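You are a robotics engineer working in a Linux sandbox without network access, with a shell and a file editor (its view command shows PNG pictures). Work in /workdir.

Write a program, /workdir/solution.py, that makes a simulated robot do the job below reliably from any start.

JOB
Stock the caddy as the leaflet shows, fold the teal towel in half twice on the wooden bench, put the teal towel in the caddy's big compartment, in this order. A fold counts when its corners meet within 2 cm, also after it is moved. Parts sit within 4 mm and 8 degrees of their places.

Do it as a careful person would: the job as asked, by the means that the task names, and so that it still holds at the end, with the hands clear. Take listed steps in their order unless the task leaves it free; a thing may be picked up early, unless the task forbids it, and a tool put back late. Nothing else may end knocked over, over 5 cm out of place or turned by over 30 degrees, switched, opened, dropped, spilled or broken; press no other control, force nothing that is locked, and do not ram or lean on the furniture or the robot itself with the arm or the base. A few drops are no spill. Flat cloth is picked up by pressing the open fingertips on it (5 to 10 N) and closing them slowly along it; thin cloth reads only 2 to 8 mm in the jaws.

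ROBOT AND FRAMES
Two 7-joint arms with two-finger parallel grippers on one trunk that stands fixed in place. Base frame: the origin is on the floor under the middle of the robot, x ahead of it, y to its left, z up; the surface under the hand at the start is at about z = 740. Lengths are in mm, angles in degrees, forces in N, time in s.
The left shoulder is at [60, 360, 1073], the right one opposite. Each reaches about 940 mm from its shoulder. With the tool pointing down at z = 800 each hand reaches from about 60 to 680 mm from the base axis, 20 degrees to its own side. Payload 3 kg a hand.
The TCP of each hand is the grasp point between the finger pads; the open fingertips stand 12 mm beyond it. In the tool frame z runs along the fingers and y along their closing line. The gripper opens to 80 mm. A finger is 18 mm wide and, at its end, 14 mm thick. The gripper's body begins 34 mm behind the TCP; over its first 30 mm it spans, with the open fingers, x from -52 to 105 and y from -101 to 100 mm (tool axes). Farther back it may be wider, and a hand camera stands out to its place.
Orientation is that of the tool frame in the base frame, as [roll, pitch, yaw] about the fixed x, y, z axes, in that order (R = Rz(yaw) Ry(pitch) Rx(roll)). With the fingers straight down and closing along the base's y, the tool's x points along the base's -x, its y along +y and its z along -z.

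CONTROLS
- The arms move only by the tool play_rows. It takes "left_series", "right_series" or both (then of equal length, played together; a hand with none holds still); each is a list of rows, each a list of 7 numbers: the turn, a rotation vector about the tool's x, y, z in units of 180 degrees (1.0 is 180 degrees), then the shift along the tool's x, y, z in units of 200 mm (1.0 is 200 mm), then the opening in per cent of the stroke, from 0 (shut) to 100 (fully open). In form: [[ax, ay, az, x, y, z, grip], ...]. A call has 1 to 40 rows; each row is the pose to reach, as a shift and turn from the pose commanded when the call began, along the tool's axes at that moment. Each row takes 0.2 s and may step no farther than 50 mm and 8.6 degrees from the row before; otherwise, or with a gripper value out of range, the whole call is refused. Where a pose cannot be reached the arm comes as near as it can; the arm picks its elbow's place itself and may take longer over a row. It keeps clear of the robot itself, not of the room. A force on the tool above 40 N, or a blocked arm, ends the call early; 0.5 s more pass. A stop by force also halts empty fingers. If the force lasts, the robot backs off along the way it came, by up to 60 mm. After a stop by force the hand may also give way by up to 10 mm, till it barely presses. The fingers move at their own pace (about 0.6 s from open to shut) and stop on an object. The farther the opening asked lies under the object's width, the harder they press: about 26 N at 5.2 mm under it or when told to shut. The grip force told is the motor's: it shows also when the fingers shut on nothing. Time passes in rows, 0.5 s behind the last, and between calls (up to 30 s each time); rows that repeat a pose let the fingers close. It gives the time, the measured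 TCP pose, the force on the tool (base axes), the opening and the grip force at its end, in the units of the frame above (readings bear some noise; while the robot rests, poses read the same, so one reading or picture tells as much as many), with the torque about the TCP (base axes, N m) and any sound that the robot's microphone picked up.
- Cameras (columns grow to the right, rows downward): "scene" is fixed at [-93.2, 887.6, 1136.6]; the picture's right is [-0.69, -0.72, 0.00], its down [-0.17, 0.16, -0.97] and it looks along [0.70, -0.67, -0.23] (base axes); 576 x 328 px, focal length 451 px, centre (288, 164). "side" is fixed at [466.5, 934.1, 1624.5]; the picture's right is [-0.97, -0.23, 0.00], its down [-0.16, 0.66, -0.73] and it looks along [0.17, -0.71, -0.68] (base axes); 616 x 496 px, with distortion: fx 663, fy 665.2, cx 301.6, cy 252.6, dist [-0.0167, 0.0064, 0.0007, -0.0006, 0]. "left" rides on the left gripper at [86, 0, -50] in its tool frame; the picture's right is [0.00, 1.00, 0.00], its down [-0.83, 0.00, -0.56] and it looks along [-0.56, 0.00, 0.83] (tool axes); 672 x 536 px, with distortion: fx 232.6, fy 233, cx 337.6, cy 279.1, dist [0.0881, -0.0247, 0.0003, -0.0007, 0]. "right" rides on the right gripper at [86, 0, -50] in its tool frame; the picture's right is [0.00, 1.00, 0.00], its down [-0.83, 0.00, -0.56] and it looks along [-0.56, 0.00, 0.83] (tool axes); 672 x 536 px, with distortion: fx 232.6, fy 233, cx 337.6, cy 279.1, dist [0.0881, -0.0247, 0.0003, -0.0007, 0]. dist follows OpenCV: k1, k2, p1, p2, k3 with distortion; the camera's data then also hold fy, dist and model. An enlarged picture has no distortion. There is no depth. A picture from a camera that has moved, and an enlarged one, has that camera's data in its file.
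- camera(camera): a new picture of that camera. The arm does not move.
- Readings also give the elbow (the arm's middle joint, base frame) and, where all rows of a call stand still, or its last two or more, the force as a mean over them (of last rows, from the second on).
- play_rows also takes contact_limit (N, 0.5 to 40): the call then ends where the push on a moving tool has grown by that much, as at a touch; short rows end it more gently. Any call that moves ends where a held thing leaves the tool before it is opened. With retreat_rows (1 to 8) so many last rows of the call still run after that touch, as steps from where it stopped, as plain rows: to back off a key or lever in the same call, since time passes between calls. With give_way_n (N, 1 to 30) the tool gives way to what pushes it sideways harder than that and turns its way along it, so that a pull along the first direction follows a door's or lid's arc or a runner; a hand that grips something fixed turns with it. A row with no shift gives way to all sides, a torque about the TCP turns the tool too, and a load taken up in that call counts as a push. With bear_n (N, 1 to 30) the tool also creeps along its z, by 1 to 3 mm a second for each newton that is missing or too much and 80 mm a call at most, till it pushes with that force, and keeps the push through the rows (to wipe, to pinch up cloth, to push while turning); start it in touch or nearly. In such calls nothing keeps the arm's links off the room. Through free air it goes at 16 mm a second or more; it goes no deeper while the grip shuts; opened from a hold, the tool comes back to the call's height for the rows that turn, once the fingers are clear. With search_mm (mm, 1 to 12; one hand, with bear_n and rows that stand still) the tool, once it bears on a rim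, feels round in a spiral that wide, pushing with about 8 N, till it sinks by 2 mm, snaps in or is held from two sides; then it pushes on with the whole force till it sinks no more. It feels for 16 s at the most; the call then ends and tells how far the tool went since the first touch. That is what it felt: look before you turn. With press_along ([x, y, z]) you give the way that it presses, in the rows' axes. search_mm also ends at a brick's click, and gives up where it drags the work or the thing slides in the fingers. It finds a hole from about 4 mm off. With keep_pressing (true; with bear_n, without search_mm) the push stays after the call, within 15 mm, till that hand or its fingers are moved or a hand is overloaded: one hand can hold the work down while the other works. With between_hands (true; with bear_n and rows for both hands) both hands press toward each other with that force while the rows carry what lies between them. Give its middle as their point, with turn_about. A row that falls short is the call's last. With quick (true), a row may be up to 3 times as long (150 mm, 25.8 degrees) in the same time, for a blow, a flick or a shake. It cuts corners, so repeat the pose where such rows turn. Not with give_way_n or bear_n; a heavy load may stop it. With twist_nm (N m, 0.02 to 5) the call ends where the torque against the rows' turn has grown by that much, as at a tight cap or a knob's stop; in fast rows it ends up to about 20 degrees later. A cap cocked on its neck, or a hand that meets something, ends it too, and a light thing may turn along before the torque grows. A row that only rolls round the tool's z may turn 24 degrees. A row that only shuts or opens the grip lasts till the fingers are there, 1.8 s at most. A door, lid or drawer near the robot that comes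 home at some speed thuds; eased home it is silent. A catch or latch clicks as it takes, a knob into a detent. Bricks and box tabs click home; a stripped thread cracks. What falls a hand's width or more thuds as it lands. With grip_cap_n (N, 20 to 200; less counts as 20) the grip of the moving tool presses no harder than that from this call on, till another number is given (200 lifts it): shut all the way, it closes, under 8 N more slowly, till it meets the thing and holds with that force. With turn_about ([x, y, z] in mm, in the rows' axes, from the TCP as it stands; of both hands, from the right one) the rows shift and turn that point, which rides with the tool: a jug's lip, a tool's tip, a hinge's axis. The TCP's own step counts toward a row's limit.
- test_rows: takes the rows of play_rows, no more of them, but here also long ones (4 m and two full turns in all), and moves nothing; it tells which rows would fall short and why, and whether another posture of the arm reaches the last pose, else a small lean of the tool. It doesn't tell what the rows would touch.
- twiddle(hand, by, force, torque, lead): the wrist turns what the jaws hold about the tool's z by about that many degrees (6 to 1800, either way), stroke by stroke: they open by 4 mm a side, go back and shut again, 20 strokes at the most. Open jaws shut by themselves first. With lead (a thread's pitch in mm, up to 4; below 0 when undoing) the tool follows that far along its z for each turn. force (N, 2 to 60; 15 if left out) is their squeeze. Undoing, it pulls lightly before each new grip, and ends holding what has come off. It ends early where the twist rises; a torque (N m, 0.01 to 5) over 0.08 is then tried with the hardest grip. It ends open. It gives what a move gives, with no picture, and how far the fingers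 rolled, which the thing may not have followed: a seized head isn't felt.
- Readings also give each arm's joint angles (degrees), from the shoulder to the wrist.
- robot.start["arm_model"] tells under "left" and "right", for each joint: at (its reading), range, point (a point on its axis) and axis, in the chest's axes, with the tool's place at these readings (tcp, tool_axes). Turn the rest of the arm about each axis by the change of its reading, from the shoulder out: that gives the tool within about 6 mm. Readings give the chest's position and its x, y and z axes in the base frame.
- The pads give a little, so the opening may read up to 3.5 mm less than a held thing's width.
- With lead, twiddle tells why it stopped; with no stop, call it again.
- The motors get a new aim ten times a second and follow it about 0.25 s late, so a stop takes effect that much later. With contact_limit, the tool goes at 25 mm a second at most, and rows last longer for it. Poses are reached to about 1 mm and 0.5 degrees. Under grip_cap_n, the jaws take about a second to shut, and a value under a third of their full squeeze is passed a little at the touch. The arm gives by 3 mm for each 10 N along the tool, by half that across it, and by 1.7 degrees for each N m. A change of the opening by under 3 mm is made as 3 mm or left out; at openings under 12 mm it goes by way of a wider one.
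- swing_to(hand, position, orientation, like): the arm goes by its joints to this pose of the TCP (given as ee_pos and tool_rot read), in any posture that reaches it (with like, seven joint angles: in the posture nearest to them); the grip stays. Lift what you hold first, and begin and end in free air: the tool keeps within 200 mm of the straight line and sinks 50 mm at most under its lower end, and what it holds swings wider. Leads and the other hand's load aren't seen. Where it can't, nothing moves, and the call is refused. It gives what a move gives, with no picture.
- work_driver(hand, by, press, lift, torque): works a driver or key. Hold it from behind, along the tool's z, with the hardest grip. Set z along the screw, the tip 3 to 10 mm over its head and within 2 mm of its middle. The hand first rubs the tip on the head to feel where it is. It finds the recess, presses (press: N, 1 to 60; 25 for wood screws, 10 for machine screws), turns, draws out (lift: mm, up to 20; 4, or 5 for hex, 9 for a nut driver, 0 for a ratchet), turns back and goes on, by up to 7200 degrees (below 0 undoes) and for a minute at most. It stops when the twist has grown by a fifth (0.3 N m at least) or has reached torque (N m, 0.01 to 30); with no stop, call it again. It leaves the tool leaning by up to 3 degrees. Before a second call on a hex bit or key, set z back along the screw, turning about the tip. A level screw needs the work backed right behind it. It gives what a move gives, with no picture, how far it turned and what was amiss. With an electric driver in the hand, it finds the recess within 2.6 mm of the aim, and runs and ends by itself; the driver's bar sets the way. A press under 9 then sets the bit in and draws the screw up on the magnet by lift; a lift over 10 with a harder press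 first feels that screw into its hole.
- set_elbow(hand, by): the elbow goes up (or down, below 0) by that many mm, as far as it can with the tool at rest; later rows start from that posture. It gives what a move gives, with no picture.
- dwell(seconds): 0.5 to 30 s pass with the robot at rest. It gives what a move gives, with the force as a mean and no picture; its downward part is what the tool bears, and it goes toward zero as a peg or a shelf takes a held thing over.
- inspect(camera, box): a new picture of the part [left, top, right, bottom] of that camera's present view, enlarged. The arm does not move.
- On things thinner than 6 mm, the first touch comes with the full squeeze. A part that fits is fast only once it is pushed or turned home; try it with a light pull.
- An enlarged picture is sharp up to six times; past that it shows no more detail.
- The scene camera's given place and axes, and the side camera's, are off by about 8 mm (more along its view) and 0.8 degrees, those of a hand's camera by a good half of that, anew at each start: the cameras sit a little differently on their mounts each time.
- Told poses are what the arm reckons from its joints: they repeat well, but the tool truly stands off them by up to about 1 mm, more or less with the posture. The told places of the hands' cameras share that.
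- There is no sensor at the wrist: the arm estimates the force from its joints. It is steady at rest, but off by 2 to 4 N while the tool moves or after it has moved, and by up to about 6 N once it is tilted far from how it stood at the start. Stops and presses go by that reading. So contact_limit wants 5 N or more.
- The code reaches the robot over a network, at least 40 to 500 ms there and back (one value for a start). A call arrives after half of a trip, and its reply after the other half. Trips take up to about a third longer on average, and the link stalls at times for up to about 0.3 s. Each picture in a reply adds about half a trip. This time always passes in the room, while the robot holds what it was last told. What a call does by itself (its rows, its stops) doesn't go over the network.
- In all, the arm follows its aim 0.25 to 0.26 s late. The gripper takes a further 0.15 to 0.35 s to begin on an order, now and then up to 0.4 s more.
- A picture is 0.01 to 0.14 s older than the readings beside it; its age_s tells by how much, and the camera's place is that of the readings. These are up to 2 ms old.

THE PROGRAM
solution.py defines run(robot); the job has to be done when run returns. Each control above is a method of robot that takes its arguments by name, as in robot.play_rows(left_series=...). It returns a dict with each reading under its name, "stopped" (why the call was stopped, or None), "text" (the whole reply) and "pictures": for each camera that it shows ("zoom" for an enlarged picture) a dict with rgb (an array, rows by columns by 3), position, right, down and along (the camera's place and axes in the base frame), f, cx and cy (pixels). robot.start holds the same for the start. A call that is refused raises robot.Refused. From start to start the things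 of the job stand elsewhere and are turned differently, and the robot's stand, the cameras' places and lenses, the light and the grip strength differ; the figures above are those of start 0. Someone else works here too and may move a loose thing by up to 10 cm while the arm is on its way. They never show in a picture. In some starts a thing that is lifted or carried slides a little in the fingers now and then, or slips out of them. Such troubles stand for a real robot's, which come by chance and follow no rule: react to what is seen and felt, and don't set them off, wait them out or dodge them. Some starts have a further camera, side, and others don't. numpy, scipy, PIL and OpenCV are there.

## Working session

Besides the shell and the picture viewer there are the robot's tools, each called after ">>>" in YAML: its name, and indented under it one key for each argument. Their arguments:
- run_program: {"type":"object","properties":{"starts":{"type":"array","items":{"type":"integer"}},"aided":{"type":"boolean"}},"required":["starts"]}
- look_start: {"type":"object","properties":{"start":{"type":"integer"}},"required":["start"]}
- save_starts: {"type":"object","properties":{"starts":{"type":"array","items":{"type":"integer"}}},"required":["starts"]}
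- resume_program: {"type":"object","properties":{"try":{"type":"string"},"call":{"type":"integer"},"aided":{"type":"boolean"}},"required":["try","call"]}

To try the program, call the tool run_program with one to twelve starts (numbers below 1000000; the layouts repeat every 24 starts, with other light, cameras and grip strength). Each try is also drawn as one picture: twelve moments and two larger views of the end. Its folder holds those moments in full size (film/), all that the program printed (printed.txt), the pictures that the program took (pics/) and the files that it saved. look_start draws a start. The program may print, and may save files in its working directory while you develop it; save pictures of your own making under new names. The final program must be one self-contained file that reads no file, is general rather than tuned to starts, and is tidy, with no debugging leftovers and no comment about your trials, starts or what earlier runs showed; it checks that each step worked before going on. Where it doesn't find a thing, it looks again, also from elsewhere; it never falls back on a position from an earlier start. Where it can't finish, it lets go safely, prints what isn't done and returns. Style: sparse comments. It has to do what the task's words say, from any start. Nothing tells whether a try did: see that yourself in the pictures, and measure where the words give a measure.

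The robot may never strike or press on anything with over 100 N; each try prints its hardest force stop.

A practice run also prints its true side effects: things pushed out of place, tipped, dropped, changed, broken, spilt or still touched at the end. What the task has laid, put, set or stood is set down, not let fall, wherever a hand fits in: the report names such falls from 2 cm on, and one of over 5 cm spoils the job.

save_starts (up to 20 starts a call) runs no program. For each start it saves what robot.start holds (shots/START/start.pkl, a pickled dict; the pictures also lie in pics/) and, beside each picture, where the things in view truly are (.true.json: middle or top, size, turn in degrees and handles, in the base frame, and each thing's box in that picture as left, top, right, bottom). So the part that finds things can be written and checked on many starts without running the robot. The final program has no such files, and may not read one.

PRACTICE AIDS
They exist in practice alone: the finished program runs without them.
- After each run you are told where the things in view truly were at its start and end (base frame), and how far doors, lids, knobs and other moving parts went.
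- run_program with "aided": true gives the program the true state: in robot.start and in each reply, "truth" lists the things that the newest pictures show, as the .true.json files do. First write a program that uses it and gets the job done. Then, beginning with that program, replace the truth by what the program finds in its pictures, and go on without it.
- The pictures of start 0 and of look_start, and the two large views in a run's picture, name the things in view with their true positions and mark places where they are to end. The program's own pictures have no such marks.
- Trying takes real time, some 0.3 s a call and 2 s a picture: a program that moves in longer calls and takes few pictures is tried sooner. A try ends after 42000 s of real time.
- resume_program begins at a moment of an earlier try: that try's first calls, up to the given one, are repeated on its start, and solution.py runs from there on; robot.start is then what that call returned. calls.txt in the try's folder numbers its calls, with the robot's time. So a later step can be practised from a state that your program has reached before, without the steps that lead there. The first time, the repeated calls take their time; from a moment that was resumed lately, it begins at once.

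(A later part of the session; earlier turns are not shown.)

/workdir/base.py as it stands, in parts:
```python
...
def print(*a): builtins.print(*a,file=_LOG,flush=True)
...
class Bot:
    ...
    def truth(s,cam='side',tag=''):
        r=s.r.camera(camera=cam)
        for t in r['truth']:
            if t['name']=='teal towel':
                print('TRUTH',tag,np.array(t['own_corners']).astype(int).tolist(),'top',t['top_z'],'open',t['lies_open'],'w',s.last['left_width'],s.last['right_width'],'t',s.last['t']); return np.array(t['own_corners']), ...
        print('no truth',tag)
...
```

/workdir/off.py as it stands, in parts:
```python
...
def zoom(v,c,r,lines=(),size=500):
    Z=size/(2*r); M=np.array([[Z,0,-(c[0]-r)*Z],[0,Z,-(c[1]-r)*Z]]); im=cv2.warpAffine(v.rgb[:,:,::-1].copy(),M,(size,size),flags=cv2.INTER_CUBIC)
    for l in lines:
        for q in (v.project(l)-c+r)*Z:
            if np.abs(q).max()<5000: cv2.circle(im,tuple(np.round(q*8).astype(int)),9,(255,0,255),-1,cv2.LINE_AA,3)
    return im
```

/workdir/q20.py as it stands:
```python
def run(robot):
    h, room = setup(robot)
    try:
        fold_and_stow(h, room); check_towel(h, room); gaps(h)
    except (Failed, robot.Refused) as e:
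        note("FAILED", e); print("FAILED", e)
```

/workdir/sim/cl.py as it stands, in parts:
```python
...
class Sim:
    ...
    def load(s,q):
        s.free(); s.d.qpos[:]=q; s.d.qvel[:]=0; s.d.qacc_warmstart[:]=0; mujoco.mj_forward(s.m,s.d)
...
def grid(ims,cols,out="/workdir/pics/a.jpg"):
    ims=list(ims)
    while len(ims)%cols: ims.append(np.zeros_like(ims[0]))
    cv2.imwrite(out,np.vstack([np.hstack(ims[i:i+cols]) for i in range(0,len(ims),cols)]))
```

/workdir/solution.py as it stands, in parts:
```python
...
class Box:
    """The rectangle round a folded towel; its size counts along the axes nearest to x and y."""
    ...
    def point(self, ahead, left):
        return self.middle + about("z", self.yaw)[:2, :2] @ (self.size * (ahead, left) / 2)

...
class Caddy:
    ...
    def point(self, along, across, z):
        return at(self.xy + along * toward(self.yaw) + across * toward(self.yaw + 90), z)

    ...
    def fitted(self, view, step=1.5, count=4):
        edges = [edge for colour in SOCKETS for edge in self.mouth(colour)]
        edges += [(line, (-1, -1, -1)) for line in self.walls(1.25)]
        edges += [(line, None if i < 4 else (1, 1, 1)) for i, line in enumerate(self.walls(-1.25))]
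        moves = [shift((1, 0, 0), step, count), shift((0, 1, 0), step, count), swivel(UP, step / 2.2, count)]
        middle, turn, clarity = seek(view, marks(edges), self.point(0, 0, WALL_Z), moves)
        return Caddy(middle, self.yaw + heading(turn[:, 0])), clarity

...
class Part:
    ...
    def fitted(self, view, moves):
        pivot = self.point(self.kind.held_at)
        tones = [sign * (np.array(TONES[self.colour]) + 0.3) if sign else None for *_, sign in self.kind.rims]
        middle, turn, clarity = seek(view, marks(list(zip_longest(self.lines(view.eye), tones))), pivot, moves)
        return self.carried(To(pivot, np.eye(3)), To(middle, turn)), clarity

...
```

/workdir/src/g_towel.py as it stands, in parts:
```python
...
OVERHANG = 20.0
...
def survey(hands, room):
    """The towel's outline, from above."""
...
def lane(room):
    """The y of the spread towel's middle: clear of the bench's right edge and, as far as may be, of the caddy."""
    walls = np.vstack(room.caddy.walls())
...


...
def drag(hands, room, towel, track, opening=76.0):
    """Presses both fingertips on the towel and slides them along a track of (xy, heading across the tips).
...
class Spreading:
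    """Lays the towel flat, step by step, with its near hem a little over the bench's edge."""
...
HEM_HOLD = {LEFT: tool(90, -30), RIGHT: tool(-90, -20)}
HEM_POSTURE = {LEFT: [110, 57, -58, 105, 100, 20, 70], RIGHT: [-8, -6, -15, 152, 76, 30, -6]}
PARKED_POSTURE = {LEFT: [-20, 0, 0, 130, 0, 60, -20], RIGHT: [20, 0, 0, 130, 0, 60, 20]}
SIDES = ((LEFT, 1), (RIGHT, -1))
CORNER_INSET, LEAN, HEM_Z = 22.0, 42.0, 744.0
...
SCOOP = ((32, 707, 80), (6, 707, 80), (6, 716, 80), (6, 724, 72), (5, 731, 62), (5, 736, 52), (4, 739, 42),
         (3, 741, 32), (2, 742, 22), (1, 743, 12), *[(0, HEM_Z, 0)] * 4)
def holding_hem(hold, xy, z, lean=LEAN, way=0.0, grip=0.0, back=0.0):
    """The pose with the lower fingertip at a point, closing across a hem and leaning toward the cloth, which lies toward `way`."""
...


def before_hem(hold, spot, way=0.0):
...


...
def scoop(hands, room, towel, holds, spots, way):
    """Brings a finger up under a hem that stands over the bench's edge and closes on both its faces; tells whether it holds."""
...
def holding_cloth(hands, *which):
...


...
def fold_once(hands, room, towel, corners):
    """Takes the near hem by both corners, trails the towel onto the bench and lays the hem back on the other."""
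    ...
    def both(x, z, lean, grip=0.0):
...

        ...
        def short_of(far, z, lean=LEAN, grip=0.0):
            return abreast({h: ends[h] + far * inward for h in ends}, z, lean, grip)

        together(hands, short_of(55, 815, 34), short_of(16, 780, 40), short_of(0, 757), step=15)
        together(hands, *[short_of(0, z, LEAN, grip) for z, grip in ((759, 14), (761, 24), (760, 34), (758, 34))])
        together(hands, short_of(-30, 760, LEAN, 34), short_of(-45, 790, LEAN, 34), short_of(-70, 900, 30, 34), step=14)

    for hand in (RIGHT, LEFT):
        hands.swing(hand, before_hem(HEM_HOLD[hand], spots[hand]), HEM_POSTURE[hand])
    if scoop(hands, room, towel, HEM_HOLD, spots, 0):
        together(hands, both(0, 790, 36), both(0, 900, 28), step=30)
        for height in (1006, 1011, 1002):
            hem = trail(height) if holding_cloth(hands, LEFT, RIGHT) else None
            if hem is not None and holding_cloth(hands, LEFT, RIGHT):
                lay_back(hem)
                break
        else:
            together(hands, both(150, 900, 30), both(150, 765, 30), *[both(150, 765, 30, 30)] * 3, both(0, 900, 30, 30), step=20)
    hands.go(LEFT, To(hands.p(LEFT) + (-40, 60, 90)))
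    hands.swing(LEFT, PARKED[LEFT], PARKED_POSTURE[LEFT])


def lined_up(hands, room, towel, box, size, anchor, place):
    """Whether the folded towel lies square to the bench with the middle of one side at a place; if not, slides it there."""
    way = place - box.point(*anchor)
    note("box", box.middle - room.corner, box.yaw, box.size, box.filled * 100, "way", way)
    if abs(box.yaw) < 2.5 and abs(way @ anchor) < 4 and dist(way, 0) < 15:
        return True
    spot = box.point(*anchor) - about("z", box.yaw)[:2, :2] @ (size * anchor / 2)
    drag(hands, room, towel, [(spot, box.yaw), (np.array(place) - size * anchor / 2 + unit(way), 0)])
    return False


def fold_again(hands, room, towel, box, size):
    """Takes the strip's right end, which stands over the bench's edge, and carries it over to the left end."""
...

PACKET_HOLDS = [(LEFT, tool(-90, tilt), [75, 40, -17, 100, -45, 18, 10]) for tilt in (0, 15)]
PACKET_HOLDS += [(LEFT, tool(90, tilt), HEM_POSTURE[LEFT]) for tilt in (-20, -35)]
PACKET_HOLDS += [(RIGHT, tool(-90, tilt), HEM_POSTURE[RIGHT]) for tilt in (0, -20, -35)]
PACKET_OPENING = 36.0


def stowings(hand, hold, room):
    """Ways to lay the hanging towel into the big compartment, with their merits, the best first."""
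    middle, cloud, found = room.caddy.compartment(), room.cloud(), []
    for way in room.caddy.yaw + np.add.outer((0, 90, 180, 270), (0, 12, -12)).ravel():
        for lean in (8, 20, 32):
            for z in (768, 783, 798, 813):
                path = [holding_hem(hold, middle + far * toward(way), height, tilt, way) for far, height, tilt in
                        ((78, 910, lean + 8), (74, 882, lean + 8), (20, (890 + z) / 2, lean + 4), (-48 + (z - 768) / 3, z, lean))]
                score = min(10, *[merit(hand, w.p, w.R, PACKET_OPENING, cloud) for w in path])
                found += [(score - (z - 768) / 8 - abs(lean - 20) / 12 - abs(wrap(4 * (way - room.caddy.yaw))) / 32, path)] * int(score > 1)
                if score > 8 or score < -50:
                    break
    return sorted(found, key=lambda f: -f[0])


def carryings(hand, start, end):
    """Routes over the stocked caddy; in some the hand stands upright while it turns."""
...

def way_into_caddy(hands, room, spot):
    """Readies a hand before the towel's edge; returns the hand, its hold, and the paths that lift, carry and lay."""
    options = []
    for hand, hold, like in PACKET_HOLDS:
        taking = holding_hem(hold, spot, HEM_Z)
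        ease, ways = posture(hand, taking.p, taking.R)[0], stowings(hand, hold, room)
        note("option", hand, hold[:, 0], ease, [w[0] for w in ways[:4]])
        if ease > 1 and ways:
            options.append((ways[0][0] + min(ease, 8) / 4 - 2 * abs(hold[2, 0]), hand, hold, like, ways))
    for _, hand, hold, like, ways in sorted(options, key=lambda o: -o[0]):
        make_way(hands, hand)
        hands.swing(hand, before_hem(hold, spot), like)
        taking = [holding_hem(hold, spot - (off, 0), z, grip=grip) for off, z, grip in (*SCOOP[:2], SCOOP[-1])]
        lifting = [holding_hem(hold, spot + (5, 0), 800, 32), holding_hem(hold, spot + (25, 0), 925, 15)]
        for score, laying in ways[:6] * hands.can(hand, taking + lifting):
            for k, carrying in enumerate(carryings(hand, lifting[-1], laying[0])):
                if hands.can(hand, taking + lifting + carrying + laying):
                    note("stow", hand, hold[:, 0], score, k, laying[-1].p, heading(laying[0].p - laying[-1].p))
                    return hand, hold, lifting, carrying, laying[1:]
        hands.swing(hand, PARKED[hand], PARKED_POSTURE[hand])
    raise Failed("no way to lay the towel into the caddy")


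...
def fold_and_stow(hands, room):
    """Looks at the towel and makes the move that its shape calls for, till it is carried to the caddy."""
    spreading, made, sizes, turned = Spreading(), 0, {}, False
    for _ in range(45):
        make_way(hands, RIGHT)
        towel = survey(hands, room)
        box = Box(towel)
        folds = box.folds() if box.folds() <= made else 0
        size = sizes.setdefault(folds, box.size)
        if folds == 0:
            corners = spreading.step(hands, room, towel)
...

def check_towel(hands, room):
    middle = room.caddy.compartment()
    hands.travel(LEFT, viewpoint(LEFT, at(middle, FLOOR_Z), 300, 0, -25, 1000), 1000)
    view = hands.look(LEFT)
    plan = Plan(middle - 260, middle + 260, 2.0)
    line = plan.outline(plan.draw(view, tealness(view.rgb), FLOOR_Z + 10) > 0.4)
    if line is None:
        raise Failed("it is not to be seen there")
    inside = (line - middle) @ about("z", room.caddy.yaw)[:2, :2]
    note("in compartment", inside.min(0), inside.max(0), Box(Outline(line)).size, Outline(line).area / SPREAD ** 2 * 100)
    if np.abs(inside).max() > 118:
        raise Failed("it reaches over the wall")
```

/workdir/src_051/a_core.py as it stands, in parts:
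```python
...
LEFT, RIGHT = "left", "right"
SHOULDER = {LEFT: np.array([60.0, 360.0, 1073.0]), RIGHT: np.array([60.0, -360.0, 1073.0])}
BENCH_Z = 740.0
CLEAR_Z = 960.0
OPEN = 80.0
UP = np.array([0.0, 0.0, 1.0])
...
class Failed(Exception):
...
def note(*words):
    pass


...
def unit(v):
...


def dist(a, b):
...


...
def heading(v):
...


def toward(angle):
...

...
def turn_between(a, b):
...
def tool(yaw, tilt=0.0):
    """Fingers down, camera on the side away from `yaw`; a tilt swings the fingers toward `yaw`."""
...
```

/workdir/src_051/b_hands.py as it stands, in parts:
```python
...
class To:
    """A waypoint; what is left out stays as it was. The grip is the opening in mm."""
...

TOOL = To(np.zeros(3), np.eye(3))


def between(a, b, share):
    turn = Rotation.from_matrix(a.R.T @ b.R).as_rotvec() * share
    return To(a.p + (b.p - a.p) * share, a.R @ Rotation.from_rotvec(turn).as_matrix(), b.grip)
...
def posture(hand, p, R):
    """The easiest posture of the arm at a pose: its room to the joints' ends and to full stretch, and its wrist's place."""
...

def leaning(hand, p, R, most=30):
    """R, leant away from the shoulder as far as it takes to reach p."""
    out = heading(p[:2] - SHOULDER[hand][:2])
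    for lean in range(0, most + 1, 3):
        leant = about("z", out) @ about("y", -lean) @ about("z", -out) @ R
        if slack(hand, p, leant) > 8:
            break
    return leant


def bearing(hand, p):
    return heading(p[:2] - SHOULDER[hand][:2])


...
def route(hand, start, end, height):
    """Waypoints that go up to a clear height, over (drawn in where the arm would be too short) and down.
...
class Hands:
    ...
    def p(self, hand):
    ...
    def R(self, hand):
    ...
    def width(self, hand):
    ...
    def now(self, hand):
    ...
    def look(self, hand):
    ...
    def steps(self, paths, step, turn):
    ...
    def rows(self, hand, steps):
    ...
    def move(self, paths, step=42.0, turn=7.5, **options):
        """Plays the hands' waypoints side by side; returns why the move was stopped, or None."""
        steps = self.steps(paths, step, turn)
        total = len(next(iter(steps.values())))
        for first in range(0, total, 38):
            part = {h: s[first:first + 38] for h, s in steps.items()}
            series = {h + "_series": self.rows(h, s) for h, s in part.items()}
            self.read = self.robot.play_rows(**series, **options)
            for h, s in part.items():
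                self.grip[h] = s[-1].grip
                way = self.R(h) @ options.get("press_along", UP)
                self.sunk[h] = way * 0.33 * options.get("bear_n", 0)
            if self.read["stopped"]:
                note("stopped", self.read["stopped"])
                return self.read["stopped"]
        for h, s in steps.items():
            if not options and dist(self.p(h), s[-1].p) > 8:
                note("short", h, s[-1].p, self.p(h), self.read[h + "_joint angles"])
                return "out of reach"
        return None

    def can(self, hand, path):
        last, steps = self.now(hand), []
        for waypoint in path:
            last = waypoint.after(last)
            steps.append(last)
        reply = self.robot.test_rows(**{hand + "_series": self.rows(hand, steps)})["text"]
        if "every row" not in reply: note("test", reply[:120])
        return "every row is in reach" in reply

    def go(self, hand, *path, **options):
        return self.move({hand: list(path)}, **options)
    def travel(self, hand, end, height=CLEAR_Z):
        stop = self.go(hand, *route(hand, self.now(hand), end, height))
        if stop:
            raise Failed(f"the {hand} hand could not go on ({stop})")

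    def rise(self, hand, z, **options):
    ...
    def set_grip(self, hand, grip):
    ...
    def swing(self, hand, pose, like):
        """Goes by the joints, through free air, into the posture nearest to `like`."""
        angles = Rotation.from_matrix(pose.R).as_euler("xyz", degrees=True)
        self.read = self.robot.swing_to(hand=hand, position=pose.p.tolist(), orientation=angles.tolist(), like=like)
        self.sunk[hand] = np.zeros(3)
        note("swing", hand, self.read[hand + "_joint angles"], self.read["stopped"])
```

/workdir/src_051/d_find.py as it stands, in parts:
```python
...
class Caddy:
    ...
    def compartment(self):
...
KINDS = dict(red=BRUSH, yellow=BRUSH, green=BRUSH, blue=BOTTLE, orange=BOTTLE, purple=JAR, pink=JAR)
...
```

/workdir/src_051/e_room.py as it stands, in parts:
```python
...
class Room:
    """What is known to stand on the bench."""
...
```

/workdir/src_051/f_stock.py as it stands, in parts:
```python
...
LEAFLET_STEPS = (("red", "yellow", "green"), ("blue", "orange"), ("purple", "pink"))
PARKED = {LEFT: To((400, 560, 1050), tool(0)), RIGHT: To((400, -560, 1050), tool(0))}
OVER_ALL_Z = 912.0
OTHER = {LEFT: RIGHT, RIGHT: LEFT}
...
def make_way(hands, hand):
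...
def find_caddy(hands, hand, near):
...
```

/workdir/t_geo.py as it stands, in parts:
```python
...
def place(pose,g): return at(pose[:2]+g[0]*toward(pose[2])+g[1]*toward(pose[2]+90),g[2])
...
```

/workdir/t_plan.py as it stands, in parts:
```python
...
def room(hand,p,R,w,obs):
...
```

```bash
cd /workdir; cut -c1-170 runs/052_start35/log.txt | grep -v "option\|as before" | head -70; ls runs/052_start35/pics | grep png | tr '\n' ' '
```

```text
  1 435.6   TRUTH scene [[562,-305,745],[562,-300,743],[564,-298,743],[565,-302,741]] top 760.0 open 0.26
  1 435.6 f 642.8 642.8
  3 437.5   TRUTH right [[42,265,745],[42,270,743],[44,272,743],[45,268,741]] top 760.0 open 0.26
  8 443.0   TRUTH right [[42,265,745],[42,270,743],[44,272,743],[45,268,741]] top 761.0 open 0.26
  8 443.0 drag 10.0 [-0.6,0] [[114,196,-1],[52,250,-90]] z 755.5 True
 12 452.9   TRUTH right [[117,325,745],[122,325,743],[124,322,743],[120,322,741]] top 761.0 open 0.26
 12 452.9 box [54,249] 0.3 [147,152] 97.1 way [-0.4,1]
 14 455.9   TRUTH right [[117,325,745],[122,325,743],[124,322,743],[120,322,741]] top 761.0 open 0.26
 14 455.9 caddy votes 4.5
 16 468.1 swing left [112,78,-72,87,79,34,111] None
 18 468.1 test left hand would fall short: row 7, 8, 9, 10, 11, 12, 13, 14, 15 (row 7: joint 7 at its end (1 is at the shoulder); short
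 19 468.1 test left hand would fall short: row 7, 8, 9, 10, 11, 12, 13, 14, 15, 16, 17, 18 (row 7: joint 7 at its end (1 is at the shou
 20 468.1 test left hand would fall short: row 7, 8, 9, 10, 11, 12, 13, 14, 15 (row 7: joint 7 at its end (1 is at the shoulder); short
 21 468.1 test left hand would fall short: row 7, 8, 9, 10, 11, 12, 13, 14, 15, 16, 17, 18 (row 7: joint 7 at its end (1 is at the shou
 22 468.1 test left hand would fall short: row 7, 8, 9, 10, 11, 12, 13, 14, 15 (row 7: joint 7 at its end (1 is at the shoulder); short
 23 468.1 test left hand would fall short: row 7, 8, 9, 10, 11, 12, 13, 14, 15, 16, 17, 18 (row 7: joint 7 at its end (1 is at the shou
 24 468.1 test left hand would fall short: row 7, 8, 9, 10, 11, 12, 13, 14, 15 (row 7: joint 7 at its end (1 is at the shoulder); short
 25 468.1 test left hand would fall short: row 7, 8, 9, 10, 11, 12, 13, 14, 15, 16, 17, 18 (row 7: joint 7 at its end (1 is at the shou
 26 468.1 test left hand would fall short: row 7, 8, 9, 10, 11, 12, 13, 14, 15 (row 7: joint 7 at its end (1 is at the shoulder); short
 27 468.1 test left hand would fall short: row 7, 8, 9, 10, 11, 12, 13, 14, 15, 16, 17 (row 7: joint 7 at its end (1 is at the shoulder
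 28 468.1 test left hand would fall short: row 7, 8, 9, 10, 11, 12, 13, 14, 15 (row 7: joint 7 at its end (1 is at the shoulder); short
 29 468.1 test left hand would fall short: row 7, 8, 9, 10, 11, 12, 13, 14, 15, 16, 17 (row 7: joint 7 at its end (1 is at the shoulder
 30 468.1 test left hand would fall short: row 7, 8, 9, 10, 11, 12, 13, 14, 15 (row 7: joint 7 at its end (1 is at the shoulder); short
 31 468.1 test left hand would fall short: row 7, 8, 9, 10, 11, 12, 13, 14, 15, 16, 17, 18 (row 7: joint 7 at its end (1 is at the shou
 32 468.1 test left hand would fall short: row 7, 8, 9, 10, 11, 12, 13, 14, 15 (row 7: joint 7 at its end (1 is at the shoulder); short
 33 468.1 test left hand would fall short: row 7, 8, 9, 10, 11, 12, 13, 14, 15, 16, 17, 18 (row 7: joint 7 at its end (1 is at the shou
 34 468.1 test left hand would fall short: row 7, 8, 9, 10, 11, 12, 13, 14, 15 (row 7: joint 7 at its end (1 is at the shoulder); short
 35 468.1 test left hand would fall short: row 7, 8, 9, 10, 11, 12, 13, 14, 15, 16, 17 (row 7: joint 7 at its end (1 is at the shoulder
 36 468.1 test left hand would fall short: row 7, 8, 9, 10, 11, 12, 13, 14, 15 (row 7: joint 7 at its end (1 is at the shoulder); short
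 37 468.1 test left hand would fall short: row 7, 8, 9, 10, 11, 12, 13, 14, 15, 16, 17 (row 7: joint 7 at its end (1 is at the shoulder
 38 468.1 test left hand would fall short: row 7, 8, 9, 10, 11, 12, 13, 14, 15 (row 7: joint 7 at its end (1 is at the shoulder); short
 39 468.1 test left hand would fall short: row 7, 8, 9, 10, 11, 12, 13, 14, 15, 16, 17 (row 7: joint 7 at its end (1 is at the shoulder
 40 468.1 test left hand would fall short: row 7, 8, 9, 10, 11, 12, 13, 14, 15 (row 7: joint 7 at its end (1 is at the shoulder); short
 41 468.1 test left hand would fall short: row 7, 8, 9, 10, 11, 12, 13, 14, 15, 16, 17 (row 7: joint 7 at its end (1 is at the shoulder
 42 475.9 swing left [72,37,-34,106,12,22,24] stopped (left hand): the force on the tool passed its limit at 51 N (the readings are from after the stop); the commanded po
 44 484.9 swing right [-2,-9,9,158,107,18,-11] None
 46 484.9 stow right [-0,0.9,0.3] 8.5 0 [725,-122,781] 56.0
 47 484.9   TRUTH right [[123,194,745],[127,191,744],[130,188,742],[126,191,741]] top 760.0 open 0.25
 51 493.1 swing right [7,-31,-35,147,-20,60,-14] None
 53 496.2   TRUTH right [[123,194,745],[127,191,744],[130,188,742],[126,191,741]] top 760.0 open 0.25
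 53 496.2 box [33,154] -25.6 [149,149] 88.3 way [27,128]
 58 501.9   TRUTH right [[123,194,745],[127,191,744],[130,188,742],[126,191,741]] top 756.0 open 0.26
 58 501.9 drag 9.7 [-25.6,0] [[33,154,-26],[53,251,0]] z 754.4 True
 62 507.6   TRUTH right [[103,306,784],[115,301,769],[125,299,742],[119,298,741]] top 784.0 open 0.26
 62 507.6 box [49,244] -4.3 [145,163] 93.8 way [5.9,11]
 67 513.2   TRUTH right [[85,275,777],[111,301,769],[125,299,742],[120,298,741]] top 777.0 open 0.26
 67 513.2 drag 10.0 [-4.3,0] [[47,245,-4],[53,251,0]] z 754.3 True
 71 517.5   TRUTH right [[85,286,794],[109,301,777],[125,300,742],[120,298,741]] top 794.0 open 0.26
 71 517.5 box [47,245] -5.7 [150,163] 90.2 way [5.8,12.4]
 76 523.2   TRUTH right [[76,273,773],[109,301,770],[125,299,742],[120,297,741]] top 773.0 open 0.26
 76 523.2 drag 9.9 [-5.7,0] [[47,245,-6],[53,251,0]] z 754.3 True
 80 527.8   TRUTH right [[80,301,795],[102,306,783],[125,302,742],[120,300,741]] top 795.0 open 0.26
 80 527.8 box [47,247] -4.9 [151,165] 91.9 way [5.1,9.1]
 85 533.4   TRUTH right [[62,288,780],[89,296,785],[126,302,742],[121,300,741]] top 785.0 open 0.27
 85 533.4 drag 9.9 [-4.9,0] [[48,247,-5],[53,251,0]] z 754.1 True
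 89 537.9   TRUTH right [[78,298,792],[102,306,781],[125,302,742],[121,301,741]] top 792.0 open 0.26
 89 537.9 box [50,247] -1.9 [151,166] 90.8 way [2.3,5.6]
 91 540.8   TRUTH right [[78,298,792],[102,306,781],[125,302,742],[121,301,741]] top 792.0 open 0.26
 91 540.8 caddy votes 4.4
 92 547.4 swing right [-7,-9,14,158,107,19,-11] None
 94 547.4 stow right [-0,0.9,0.3] 8.5 0 [746,-208,781] 79.2
 95 547.4   TRUTH right [[78,298,792],[102,306,781],[125,302,742],[121,301,741]] top 792.0 open 0.26
 97 553.7 held [6.6] [1.4,-2.7,1.5]
 99 556.2   TRUTH right [[28,325,834],[30,302,798],[20,292,793],[14,287,794]] top 957.0 open 0.1
101 564.3   TRUTH right [[180,503,814],[202,510,782],[209,499,778],[214,493,779]] top 940.0 open 0.12
101 564.3 over caddy [0.6,-0.1] 21.9 4.2
103 569.1   TRUTH right [[153,462,750],[184,492,747],[190,489,745],[201,464,745]] top 800.0 open 0.26
107 577.4 swing right [6,-31,-35,147,-20,60,-14] None
109 581.6   TRUTH left [[153,462,750],[184,492,748],[190,489,745],[201,464,745]] top 770.0 open 0.3
109 581.6 in compartment [-107,-103] [77,82.9] [168,167] 28.4
274_scene.png 276_right.png 281_right.png 285_right.png 287_right.png 321_right.png 328_right.png 333_right.png 337_right.png 342_right.png 347_right.png 352_right.png 356_right.png 361_right.png 365_right.png 367_right.png 372_right.png 376_right.png 378_right.png 380_right.png 387_left.png 
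```

```bash
cd /workdir && cat > t_st2.py <<'E'
exec(open('/workdir/off.py').read())
for s in range(24):
    T=truth(s); b=T['wooden bench']['top']; c0=np.array([b[0]-410,b[1]-620]); room=Room(c0,Caddy(T['grey caddy']['centre'],T['grey caddy']['yaw'])); room.stocked=list(KINDS)
    spot=np.array([c0[0]+115,c0[1]+1]); o=''
    for yaw in (-90,90):
      for tilt in (15,0,-18,-35):
        hold=tool(yaw,tilt); tk=holding_hem(hold,spot,HEM_Z,way=90); w=stowings(RIGHT,hold,room)
        o+=' %3d:%-6s'%(max(posture(RIGHT,tk.p,tk.R)[0],-9),'%.0f@%d'%(w[0][0],w[0][1][-1].p[2]-770) if w else '-')
    print('%2d'%s,int(dist(room.caddy.compartment(),SHOULDER[RIGHT][:2])),o)
E
python3 t_st2.py
```

```text
 0 819   13:6@41    13:5@8     13:8@11    12:8@26     1:8@11     1:6@23     4:6@41    12:6@26  
 1 845   13:2@54    13:-       12:9@11    -9:8@26     0:7@24     0:-        0:2@54    11:2@56  
 2 888   13:-       13:-       13:-       -9:-        1:-        1:-        0:-       12:-2@41 
 3 812   13:4@24    13:-1@53   13:7@26     2:4@41     0:-3@41    0:4@8      4:10@11   12:8@26  
 4 767   13:5@26    13:10@9    13:8@11     2:4@41     0:6@24     0:10@9     4:10@11   12:8@26  
 5 794   13:5@41    13:6@39     9:10@11   -9:9@11    -3:8@11    -2:6@39     3:5@26    11:-3@41 
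 6 813   13:8@11    13:5@23    13:8@11    12:9@11     1:8@11     1:7@23     4:8@11    12:7@26  
 7 745   13:10@11   13:10@9    13:10@11    2:9@11     0:10@11    0:10@9     4:10@11   12:9@11  
 8 768   13:8@11    13:10@9    13:10@11    2:9@11     0:10@11    0:10@9     4:10@11   12:7@26  
 9 879   13:-       13:-       13:-       -9:6@11     1:-        1:-        0:-       12:-7@54 
10 720   13:10@11   13:10@9    13:10@11   -9:9@11     0:10@11    0:10@9     3:10@11   12:9@11  
11 745   13:9@11    13:10@9    13:10@11   -9:4@41     0:10@11    0:10@9     3:10@11   12:9@11  
12 860   13:-       13:-       13:-       12:1@41     1:-6@54    1:-        4:-       12:-     
13 793   13:8@11    13:8@9     13:10@11   12:9@11     1:9@11     1:10@9     4:8@11    12:7@26  
14 745   13:8@11    13:10@9    13:10@11   -9:9@11     0:10@11    0:10@9     3:10@11   12:7@11  
15 780   13:-1@54   13:7@9      9:6@41    -9:5@11    -3:-1@11   -2:8@9      3:3@26    11:5@26  
16 706   13:10@11   13:10@9    13:10@11   -9:9@11     0:10@11    0:10@9     3:10@11   12:9@11  
17 765   13:8@11    13:10@9     9:10@11   -9:9@11    -3:8@11    -2:10@9     3:8@11    11:7@26  
18 776   13:-0@11   13:9@9      9:6@41    -9:3@56    -3:-2@26   -2:9@9      3:9@11    11:4@41  
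19 838   13:-       13:-5@53   13:2@54     2:9@11     0:-2@26    0:0@8      4:-       12:-     
20 883   13:-       13:-       13:-       13:8@26     3:-        2:-        4:-       12:-     
21 799   13:3@26    13:6@39    13:10@11   -9:9@11     0:8@11     0:6@39     3:3@26    12:-7@54 
22 821   13:8@11    13:4@8     13:10@11   13:9@11     3:9@11     2:7@23     4:8@11    12:7@26  
23 784   13:4@24    13:10@9    13:7@26    -9:4@41     0:3@24     0:10@9     3:10@11   12:8@26  
```

```bash
cd /workdir && ls -t t_j*.py | head -1 && cat $(ls -t t_j*.py | head -1) | cut -c1-260; ls runs/*/jaws*.pkl | wc -l; ls runs/0{46,51}*/jaws*.pkl | wc -l
```

```text
t_j5.py
exec(open('off.py').read())
def mkview(d):
    v=View.__new__(View); v.__dict__.update(d); return v
def dump(**k): pass
CEN={"brush": 77, "bottle": 61, "jar": 24}
def cases(run,kinds=('red','green','yellow')):
    log=open(f'runs/{run}/log.txt').read().split('\n'); fs=sorted(glob.glob(f'runs/{run}/pics/*_left.png')); rgb=[cv2.imread(f)[:,:,::-1] for f in fs]
    ref=None
    for i,l in enumerate(log):
        w=l.split()
        if len(w)<3: continue
        if w[2]=='holds': fresh=True; width=float(w[3])
        if w[2]=='follow':
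            o,t=pickle.load(open(f'runs/{run}/jaws%03d.pkl'%int(w[0]),'rb'))
            if o['held']['colour'] not in kinds: continue
            v=mkview(o['view']); ks=[k for k,r in enumerate(rgb) if np.array_equal(r,v.rgb)]
            if not ks: continue
            if fresh: ref=rgb[ks[0]-1]; fresh=False
            yield dict(n=w[0],ref=ref,v=v,t=t,now=To(o['now']['p'],o['now']['R']),held=Part(o['held']['colour'],o['held']['foot'],o['held']['axis']),width=width,after='verify' in log[i+2],run=run)
def prep(c):
    v=c['v']; r=copy(v); r.rgb=np.ascontiguousarray(c['ref']); h=Held.__new__(Held); h.width=c['width']; p=c['held'].carried(c['now'],TOOL)
    h.part=p.fitted(r,[shift((0,1,0),0.5,3)])[0]; h.edges=h.imprint(r); return h,r,v
if __name__=='__main__':
  out=[]
  for s in (1,3,6,19,12,17,9,15):
    o=''
    for c in cases(f'045_start{s}'):
        if c['after']: continue
        h,r,v=prep(c); f=h.follow(v,TOOL).carried(TOOL,c['now']); sw=np.degrees(np.cross(c['held'].axis,f.axis)@c['now'].R[:,1]); t0=np.degrees(np.cross(UP,c['held'].axis)@c['now'].R[:,1])
        o+=' %s:%.1f/%d'%(c['n'],t0+sw,c['t']['tilt'])
    print(s,o)
403
213
```

```bash
cd /workdir && python3 - <<'E'
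def sub(p,a,b,n=1):
    s=open(p).read(); assert s.count(a)>=1,(p,a[:60]); open(p,'w').write(s.replace(a,b) if n==0 else s.replace(a,b,n))
# --- hands
p='src/b_hands.py'
s=open(p).read()
i=s.index('def leaning'); j=s.index('def bearing'); s=s[:i]+s[j:]; open(p,'w').write(s)
sub(p,'''TOOL = To(np.zeros(3), np.eye(3))
''','''TOOL = To(np.zeros(3), np.eye(3))
PARKED = {LEFT: To((400, 560, 1050), tool(0)), RIGHT: To((400, -560, 1050), tool(0))}
PARKED_POSTURE = {LEFT: [-20, 0, 0, 130, 0, 60, -20], RIGHT: [20, 0, 0, 130, 0, 60, 20]}
SHORT = "out of reach"
''')
sub(p,'''                return self.read["stopped"]
        for h, s in steps.items():
            if not options and dist(self.p(h), s[-1].p) > 8:
                note("short", h, s[-1].p, self.p(h), self.read[h + "_joint angles"])
                return "out of reach"
        return None
''','''                return self.read["stopped"]
            if any(dist(self.p(h), s[-1].p) > 8 or turn_between(self.R(h), s[-1].R) > 5 for h, s in part.items()):
                if not options or first + 38 < total:
                    note("short", *[(h, s[-1].p, self.p(h), self.read[h + "_joint angles"]) for h, s in part.items()][0])
                    return SHORT
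        return None
''')
sub(p,'''        reply = self.robot.test_rows(**{hand + "_series": self.rows(hand, steps)})["text"]
''','''        try:
            reply = self.robot.test_rows(**{hand + "_series": self.rows(hand, steps)})["text"]
        except self.robot.Refused:
            return False
''')
sub(p,'''        stop = self.go(hand, *route(hand, self.now(hand), end, height))
        if stop:
            raise Failed(f"the {hand} hand could not go on ({stop})")
''','''        """Goes over everything to a pose; an arm that is wound up or gets stuck starts afresh from its parking place."""
        if self.wound_up(hand) or self.go(hand, *route(hand, self.now(hand), end, height)):
            self.park(hand)
            stop = self.go(hand, *route(hand, self.now(hand), end, height))
            if stop and dist(self.p(hand), end.p) > 40:
                raise Failed(f"the {hand} hand could not go on ({stop})")

    def wound_up(self, hand):
        angles = np.abs(self.read[hand + "_joint angles"])
        return max(angles[0], angles[2]) > 140
''')
sub(p,'''        """Goes by the joints, through free air, into the posture nearest to `like`."""
''','''        """Goes by the joints, high over the bench, into the posture nearest to `like`."""
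        self.rise(hand, ALOFT_Z)
''')
sub(p,'''        note("swing", hand, self.read[hand + "_joint angles"], self.read["stopped"])
''','''        note("swing", hand, self.read[hand + "_joint angles"], self.read["stopped"])
        if self.read["stopped"]:
            raise Failed(f"the {hand} hand met something on its way")

    def park(self, hand):
        self.swing(hand, PARKED[hand], PARKED_POSTURE[hand])
''')
sub('src/a_core.py','CLEAR_Z = 960.0\n','CLEAR_Z, ALOFT_Z = 960.0, 1030.0\n')
sub('src/f_stock.py','PARKED = {LEFT: To((400, 560, 1050), tool(0)), RIGHT: To((400, -560, 1050), tool(0))}\n','')
# --- towel
p='src/g_towel.py'
sub(p,'PARKED_POSTURE = {LEFT: [-20, 0, 0, 130, 0, 60, -20], RIGHT: [20, 0, 0, 130, 0, 60, 20]}\n','')
sub(p,'''        hands.swing(hand, before_hem(HEM_HOLD[hand], spots[hand]), HEM_POSTURE[hand])
    if scoop''','''        hands.swing(hand, both(-35, ALOFT_Z, 22, OPEN)[hand], HEM_POSTURE[hand])
    ready = not hands.move({h: [before_hem(HEM_HOLD[h], spots[h])] for h in spots})
    if ready and scoop''')
sub(p,'''    hands.go(LEFT, To(hands.p(LEFT) + (-40, 60, 90)))
    hands.swing(LEFT, PARKED[LEFT], PARKED_POSTURE[LEFT])
''','''    hands.go(LEFT, To(hands.p(LEFT) + (-40, 60, 90)))
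    hands.park(LEFT)
''')
sub(p,'def lined_up(hands, room, towel, box, size, anchor, place):','def lined_up(hands, room, towel, box, size, anchor, place, across=0):')
sub(p,'[(spot, box.yaw), (np.array(place) - size * anchor / 2 + unit(way), 0)]','[(spot, across + box.yaw), (np.array(place) - size * anchor / 2 + unit(way), across)]')
s=open(p).read()
i=s.index('PACKET_HOLDS = ['); j=s.index('def stowings')
s=s[:i]+'''PACKET_TILTS = {LEFT: (0, 15), RIGHT: (0, 15, -18, -35)}
PACKET_WAY = {LEFT: 0, RIGHT: 90}
PACKET_OPENING = 36.0


'''+s[j:]
i=s.index('def way_into_caddy'); j=s.index('def check_towel')
s=s[:i]+'''def spine_spot(hand, room):
    """Where the folded towel's spine is to stand over the bench's edge for this hand."""
    return np.array([room.corner[0] + 1, lane(room) + 70]) if hand == LEFT else room.corner + (115, 1)


def ways_into_caddy(hand, room):
    """A hand's ways to lay the towel into the caddy, as (merit, hold, path), the best first."""
    found = []
    for tilt in PACKET_TILTS[hand]:
        hold = tool(-90, tilt)
        taking = holding_hem(hold, spine_spot(hand, room), HEM_Z, LEAN, PACKET_WAY[hand])
        ease = posture(hand, taking.p, taking.R)[0]
        if ease > 1:
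            found += [(score + min(ease, 8) / 4 - abs(tilt) / 30, hold, path) for score, path in stowings(hand, hold, room)[:4]]
    note("ways", hand, sorted([f[0] for f in found])[::-1][:5])
    return sorted(found, key=lambda f: -f[0])


def plan_stowing(hands, hand, room, spot):
    """The hold and the paths that lift, carry and lay the towel, or None."""
    way = PACKET_WAY[hand]
    for score, hold, laying in ways_into_caddy(hand, room):
        taking = route(hand, hands.now(hand), before_hem(hold, spot, way), ALOFT_Z)
        taking += [holding_hem(hold, spot - off * toward(way), z, LEAN, way, grip) for off, z, grip in (*SCOOP[:2], SCOOP[-1])]
        lifting = [holding_hem(hold, spot + far * toward(way), z, lean, way) for far, z, lean in ((25, 790, 32), (60, 860, 20), (65, 910, 15))]
        for k, carrying in enumerate(carryings(hand, lifting[-1], laying[0])):
            if hands.can(hand, taking + lifting + carrying + laying):
                note("stow", hand, hold[:, 0], score, k, laying[-1].p, heading(laying[0].p - laying[-1].p))
                return hold, lifting, carrying, laying[1:]
    return None


def put_away(hands, hand, room, towel, spot, plan):
    """Takes the folded towel by its spine and lays it into the big compartment; tells whether it got there."""
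    hold, lifting, carrying, laying = plan
    hands.travel(hand, before_hem(hold, spot, PACKET_WAY[hand]), ALOFT_Z)
    carried = scoop(hands, room, towel, {hand: hold}, {hand: spot}, PACKET_WAY[hand])
    carried = carried and not hands.go(hand, *lifting, step=20) and holding_cloth(hands, hand)
    if carried:
        hands.look(hand)
        hands.go(hand, *carrying, step=25, turn=5)
        seen, clarity = room.caddy.fitted(hands.look(hand))
        note("over caddy", seen.xy - room.caddy.xy, clarity * 10, hands.width(hand))
        hands.go(hand, *laying, step=10)
        hands.look(hand)
    hands.set_grip(hand, PACKET_OPENING)
    hands.go(hand, To(hands.p(hand) - 30 * hands.R(hand)[:, 2]), step=10)
    hands.rise(hand, ALOFT_Z)
    make_way(hands, OTHER[hand])
    return carried


class Stowing:
    """Brings the folded towel's spine over the edge from which a hand can take it to the caddy, and has it carried there."""

    def __init__(self, room):
        self.way = PACKET_WAY[RIGHT]
        merits = {hand: max([w[0] for w in ways_into_caddy(hand, room)], default=-99) for hand in SHOULDER}
        self.choice = sorted(merits, key=lambda hand: -merits[hand] - 1.5 * (hand == RIGHT))

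    def step(self, hands, room, towel, box):
        """Makes the next move; tells whether the towel is in the caddy."""
        if not self.choice:
            raise Failed("no way to lay the towel into the caddy")
        hand = self.choice[0]
        way, spot = PACKET_WAY[hand], spine_spot(hand, room)
        inward = np.round(toward(way))
        if way != self.way:
            end = spot + 75 * inward
            if drag(hands, room, towel, [(box.middle, self.way + box.yaw), (box.middle, way), (end, way)]) is end:
                self.way = way
        elif lined_up(hands, room, towel, box, box.size, inward, spot + (PACKET - OVERHANG - 3) * inward, way):
            spot = np.where(inward, spot, box.point(*-inward))
            room.caddy = find_caddy(hands, RIGHT, room.caddy.xy)
            make_way(hands, hand)
            plan = plan_stowing(hands, hand, room, spot)
            if plan is not None:
                return put_away(hands, hand, room, towel, spot, plan)
            self.choice.pop(0)
        return False


def fold_and_stow(hands, room):
    """Looks at the towel and makes the move that its shape calls for, till it is carried to the caddy."""
    spreading, made, sizes, stowing = Spreading(), 0, {}, None
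    for _ in range(45):
        make_way(hands, RIGHT)
        towel = survey(hands, room)
        box = Box(towel)
        folds = box.folds() if box.folds() <= made else 0
        size = sizes.setdefault(folds, box.size)
        if folds == 0:
            corners = spreading.step(hands, room, towel)
            if corners is not None:
                note("SPREAD")
                fold_once(hands, room, towel, corners)
                made, sizes = 1, {}
                note("FOLD1")
        elif folds == 1:
            if lined_up(hands, room, towel, box, size, (0, 1), room.corner + (115, size[1] - OVERHANG - 2)):
                fold_again(hands, room, towel, box, size)
                made, stowing = 2, None
                note("FOLD2")
        else:
            stowing = stowing or Stowing(room)
            if stowing.step(hands, room, towel, box):
                return
    raise Failed("the towel does not fold neatly")


'''+s[j:]
s=s.replace('PACKET_OPENING = 36.0','PACKET, PACKET_OPENING = 150.0, 36.0')
open(p,'w').write(s)
E
./tb.sh q20.py && sed -i 's/Spreading(), 0, {}/Spreading(), 2, {}/' solution.py && grep -c "Spreading(), 2" solution.py
```

```text
1
```

>>> resume_program:
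  try: "051_start35"
  call: 233
  aided: true

```text
start 35: the program ran to its end; ended at 505 s after 32 calls; force stops 0; side effects: none; picture: runs/053_start35/film.png
truly, at the start (base frame, mm): grey caddy middle [736.0, -32.0, 762.0], turned 68.0 degrees; green brush middle [652.0, 325.0, 758.0], turned -90.0 degrees; red brush middle [652.0, 285.0, 758.0], turned -90.0 degrees; yellow brush middle [652.0, 245.0, 758.0], turned -90.0 degrees; orange bottle middle [880.0, 420.0, 801.0], turned 165.0 degrees; blue bottle middle [859.0, 260.0, 805.0], turned -90.0 degrees; purple jar middle [784.0, 249.0, 768.0], turned -90.0 degrees; pink jar middle [784.0, 321.0, 768.0], turned -90.0 degrees; teal towel middle [685.0, -424.0, 759.0], its own corners [[706.0, -407.0, 741.0], [684.0, -513.0, 741.0], [671.0, -486.0, 798.0], [614.0, -301.0, 741.0]], 28% lying open; wooden bench top [930.0, 50.0, 740.0], turned -90.0 degrees; caddy's big compartment top [749.0, -75.0, 744.0], turned 68.0 degrees; white drying tray middle [730.0, 285.0, 749.0], turned -90.0 degrees
truly, at the end (base frame, mm): grey caddy middle [736.0, -31.0, 762.0], turned 68.0 degrees; green brush middle [653.0, 51.0, 821.0], turned 174.0 degrees; red brush middle [620.0, -32.0, 821.0], turned -147.0 degrees; yellow brush middle [636.0, 9.0, 821.0], turned -158.0 degrees; orange bottle middle [677.0, 109.0, 805.0], turned 4.0 degrees; blue bottle middle [596.0, -90.0, 805.0], turned 16.0 degrees; purple jar middle [758.0, 77.0, 768.0], turned -57.0 degrees; pink jar middle [846.0, 39.0, 768.0], turned -30.0 degrees; teal towel middle [743.0, -82.0, 748.0], its own corners [[703.0, 10.0, 747.0], [705.0, 12.0, 746.0], [704.0, 9.0, 745.0], [719.0, -44.0, 745.0]], 27%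 lying open; wooden bench top [930.0, 50.0, 740.0], turned -90.0 degrees; caddy's big compartment top [749.0, -74.0, 744.0], turned 68.0 degrees; white drying tray middle [730.0, 284.0, 749.0], turned -90.0 degrees
```

```bash
cd /workdir; d=$(ls -d runs/*_start35 | tail -1); cut -c1-150 $d/log.txt | grep -v "as before" | head -40; ls $d/pics | grep png | tail -6 | tr '\n' ' '
```

```text
  1 435.6   TRUTH scene [[562,-305,745],[562,-300,743],[564,-298,743],[565,-302,741]] top 760.0 open 0.26
  1 435.6 f 642.8 642.8
  3 437.7   TRUTH right [[42,265,745],[42,270,743],[44,272,743],[45,268,741]] top 760.0 open 0.26
  3 437.7 ways left [-1.7,-2.7,-3.6,-4.3]
  3 437.7 ways right [12,11.4,11,10.5,10.5]
  3 437.7 box [114,196] -0.6 [152,149] 97.4 way [-0,-143]
  8 448.3   TRUTH right [[41,265,745],[42,269,743],[44,272,743],[45,268,741]] top 756.0 open 0.26
  8 448.3 drag 9.0 [89.4,0] [[114,196,89],[115,52,90]] z 754.2 True
 12 455.8   TRUTH right [[42,122,745],[43,127,743],[45,129,743],[46,125,741]] top 758.0 open 0.27
 12 455.8 box [116,52] 0.2 [155,151] 96.6 way [-0.7,0.8]
 14 459.1   TRUTH right [[42,122,745],[43,127,743],[45,129,743],[46,125,741]] top 758.0 open 0.27
 14 459.1 caddy votes 4.5
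 14 459.1 ways right [12,11.4,11,10.5,10.5]
 15 459.1 stow right [-0,1,0] 12.0 0 [731,-124,779] 68.0
 17 466.7   TRUTH right [[42,122,745],[43,127,743],[45,129,743],[46,125,741]] top 758.0 open 0.27
 19 472.9 held [6.6] [-0.4,2.2,4.1]
 21 475.8   TRUTH right [[41,73,794],[45,74,786],[48,62,783],[53,44,787]] top 935.0 open 0.07
 24 485.5   TRUTH right [[200,598,794],[200,598,786],[202,587,782],[203,570,783]] top 934.0 open 0.09
 24 485.5 over caddy [0,-0.5] 23.4 4.8
 26 490.7   TRUTH right [[183,582,748],[185,581,746],[184,579,745],[199,526,745]] top 795.0 open 0.23
 32 505.0   TRUTH left [[183,580,747],[185,582,746],[184,579,745],[199,526,745]] top 761.0 open 0.27
 32 505.0 in compartment [-92,-82.4] [67.1,79.1] [156,155] 27.0
 32 505.0 GAPS [2,3,3,55,56,58]
289_right.png 292_right.png 296_right.png 300_right.png 302_right.png 308_left.png 
```

```bash
cd /workdir && cat > t_v.py <<'E'
exec(open('off.py').read())
run=sys.argv[1]; fs=sorted(glob.glob(f'runs/{run}/pics/*.png'))[-4:]
ims=[cv2.resize(load(f).rgb[100:536,118:554,::-1].copy(),(450,450)) for f in fs[:3]]+[zoom(load(fs[3]),np.array([337,279]),110,size=450)]
grid(ims,4)
E
python3 t_v.py 053_start35
```

```text
(no output)
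```

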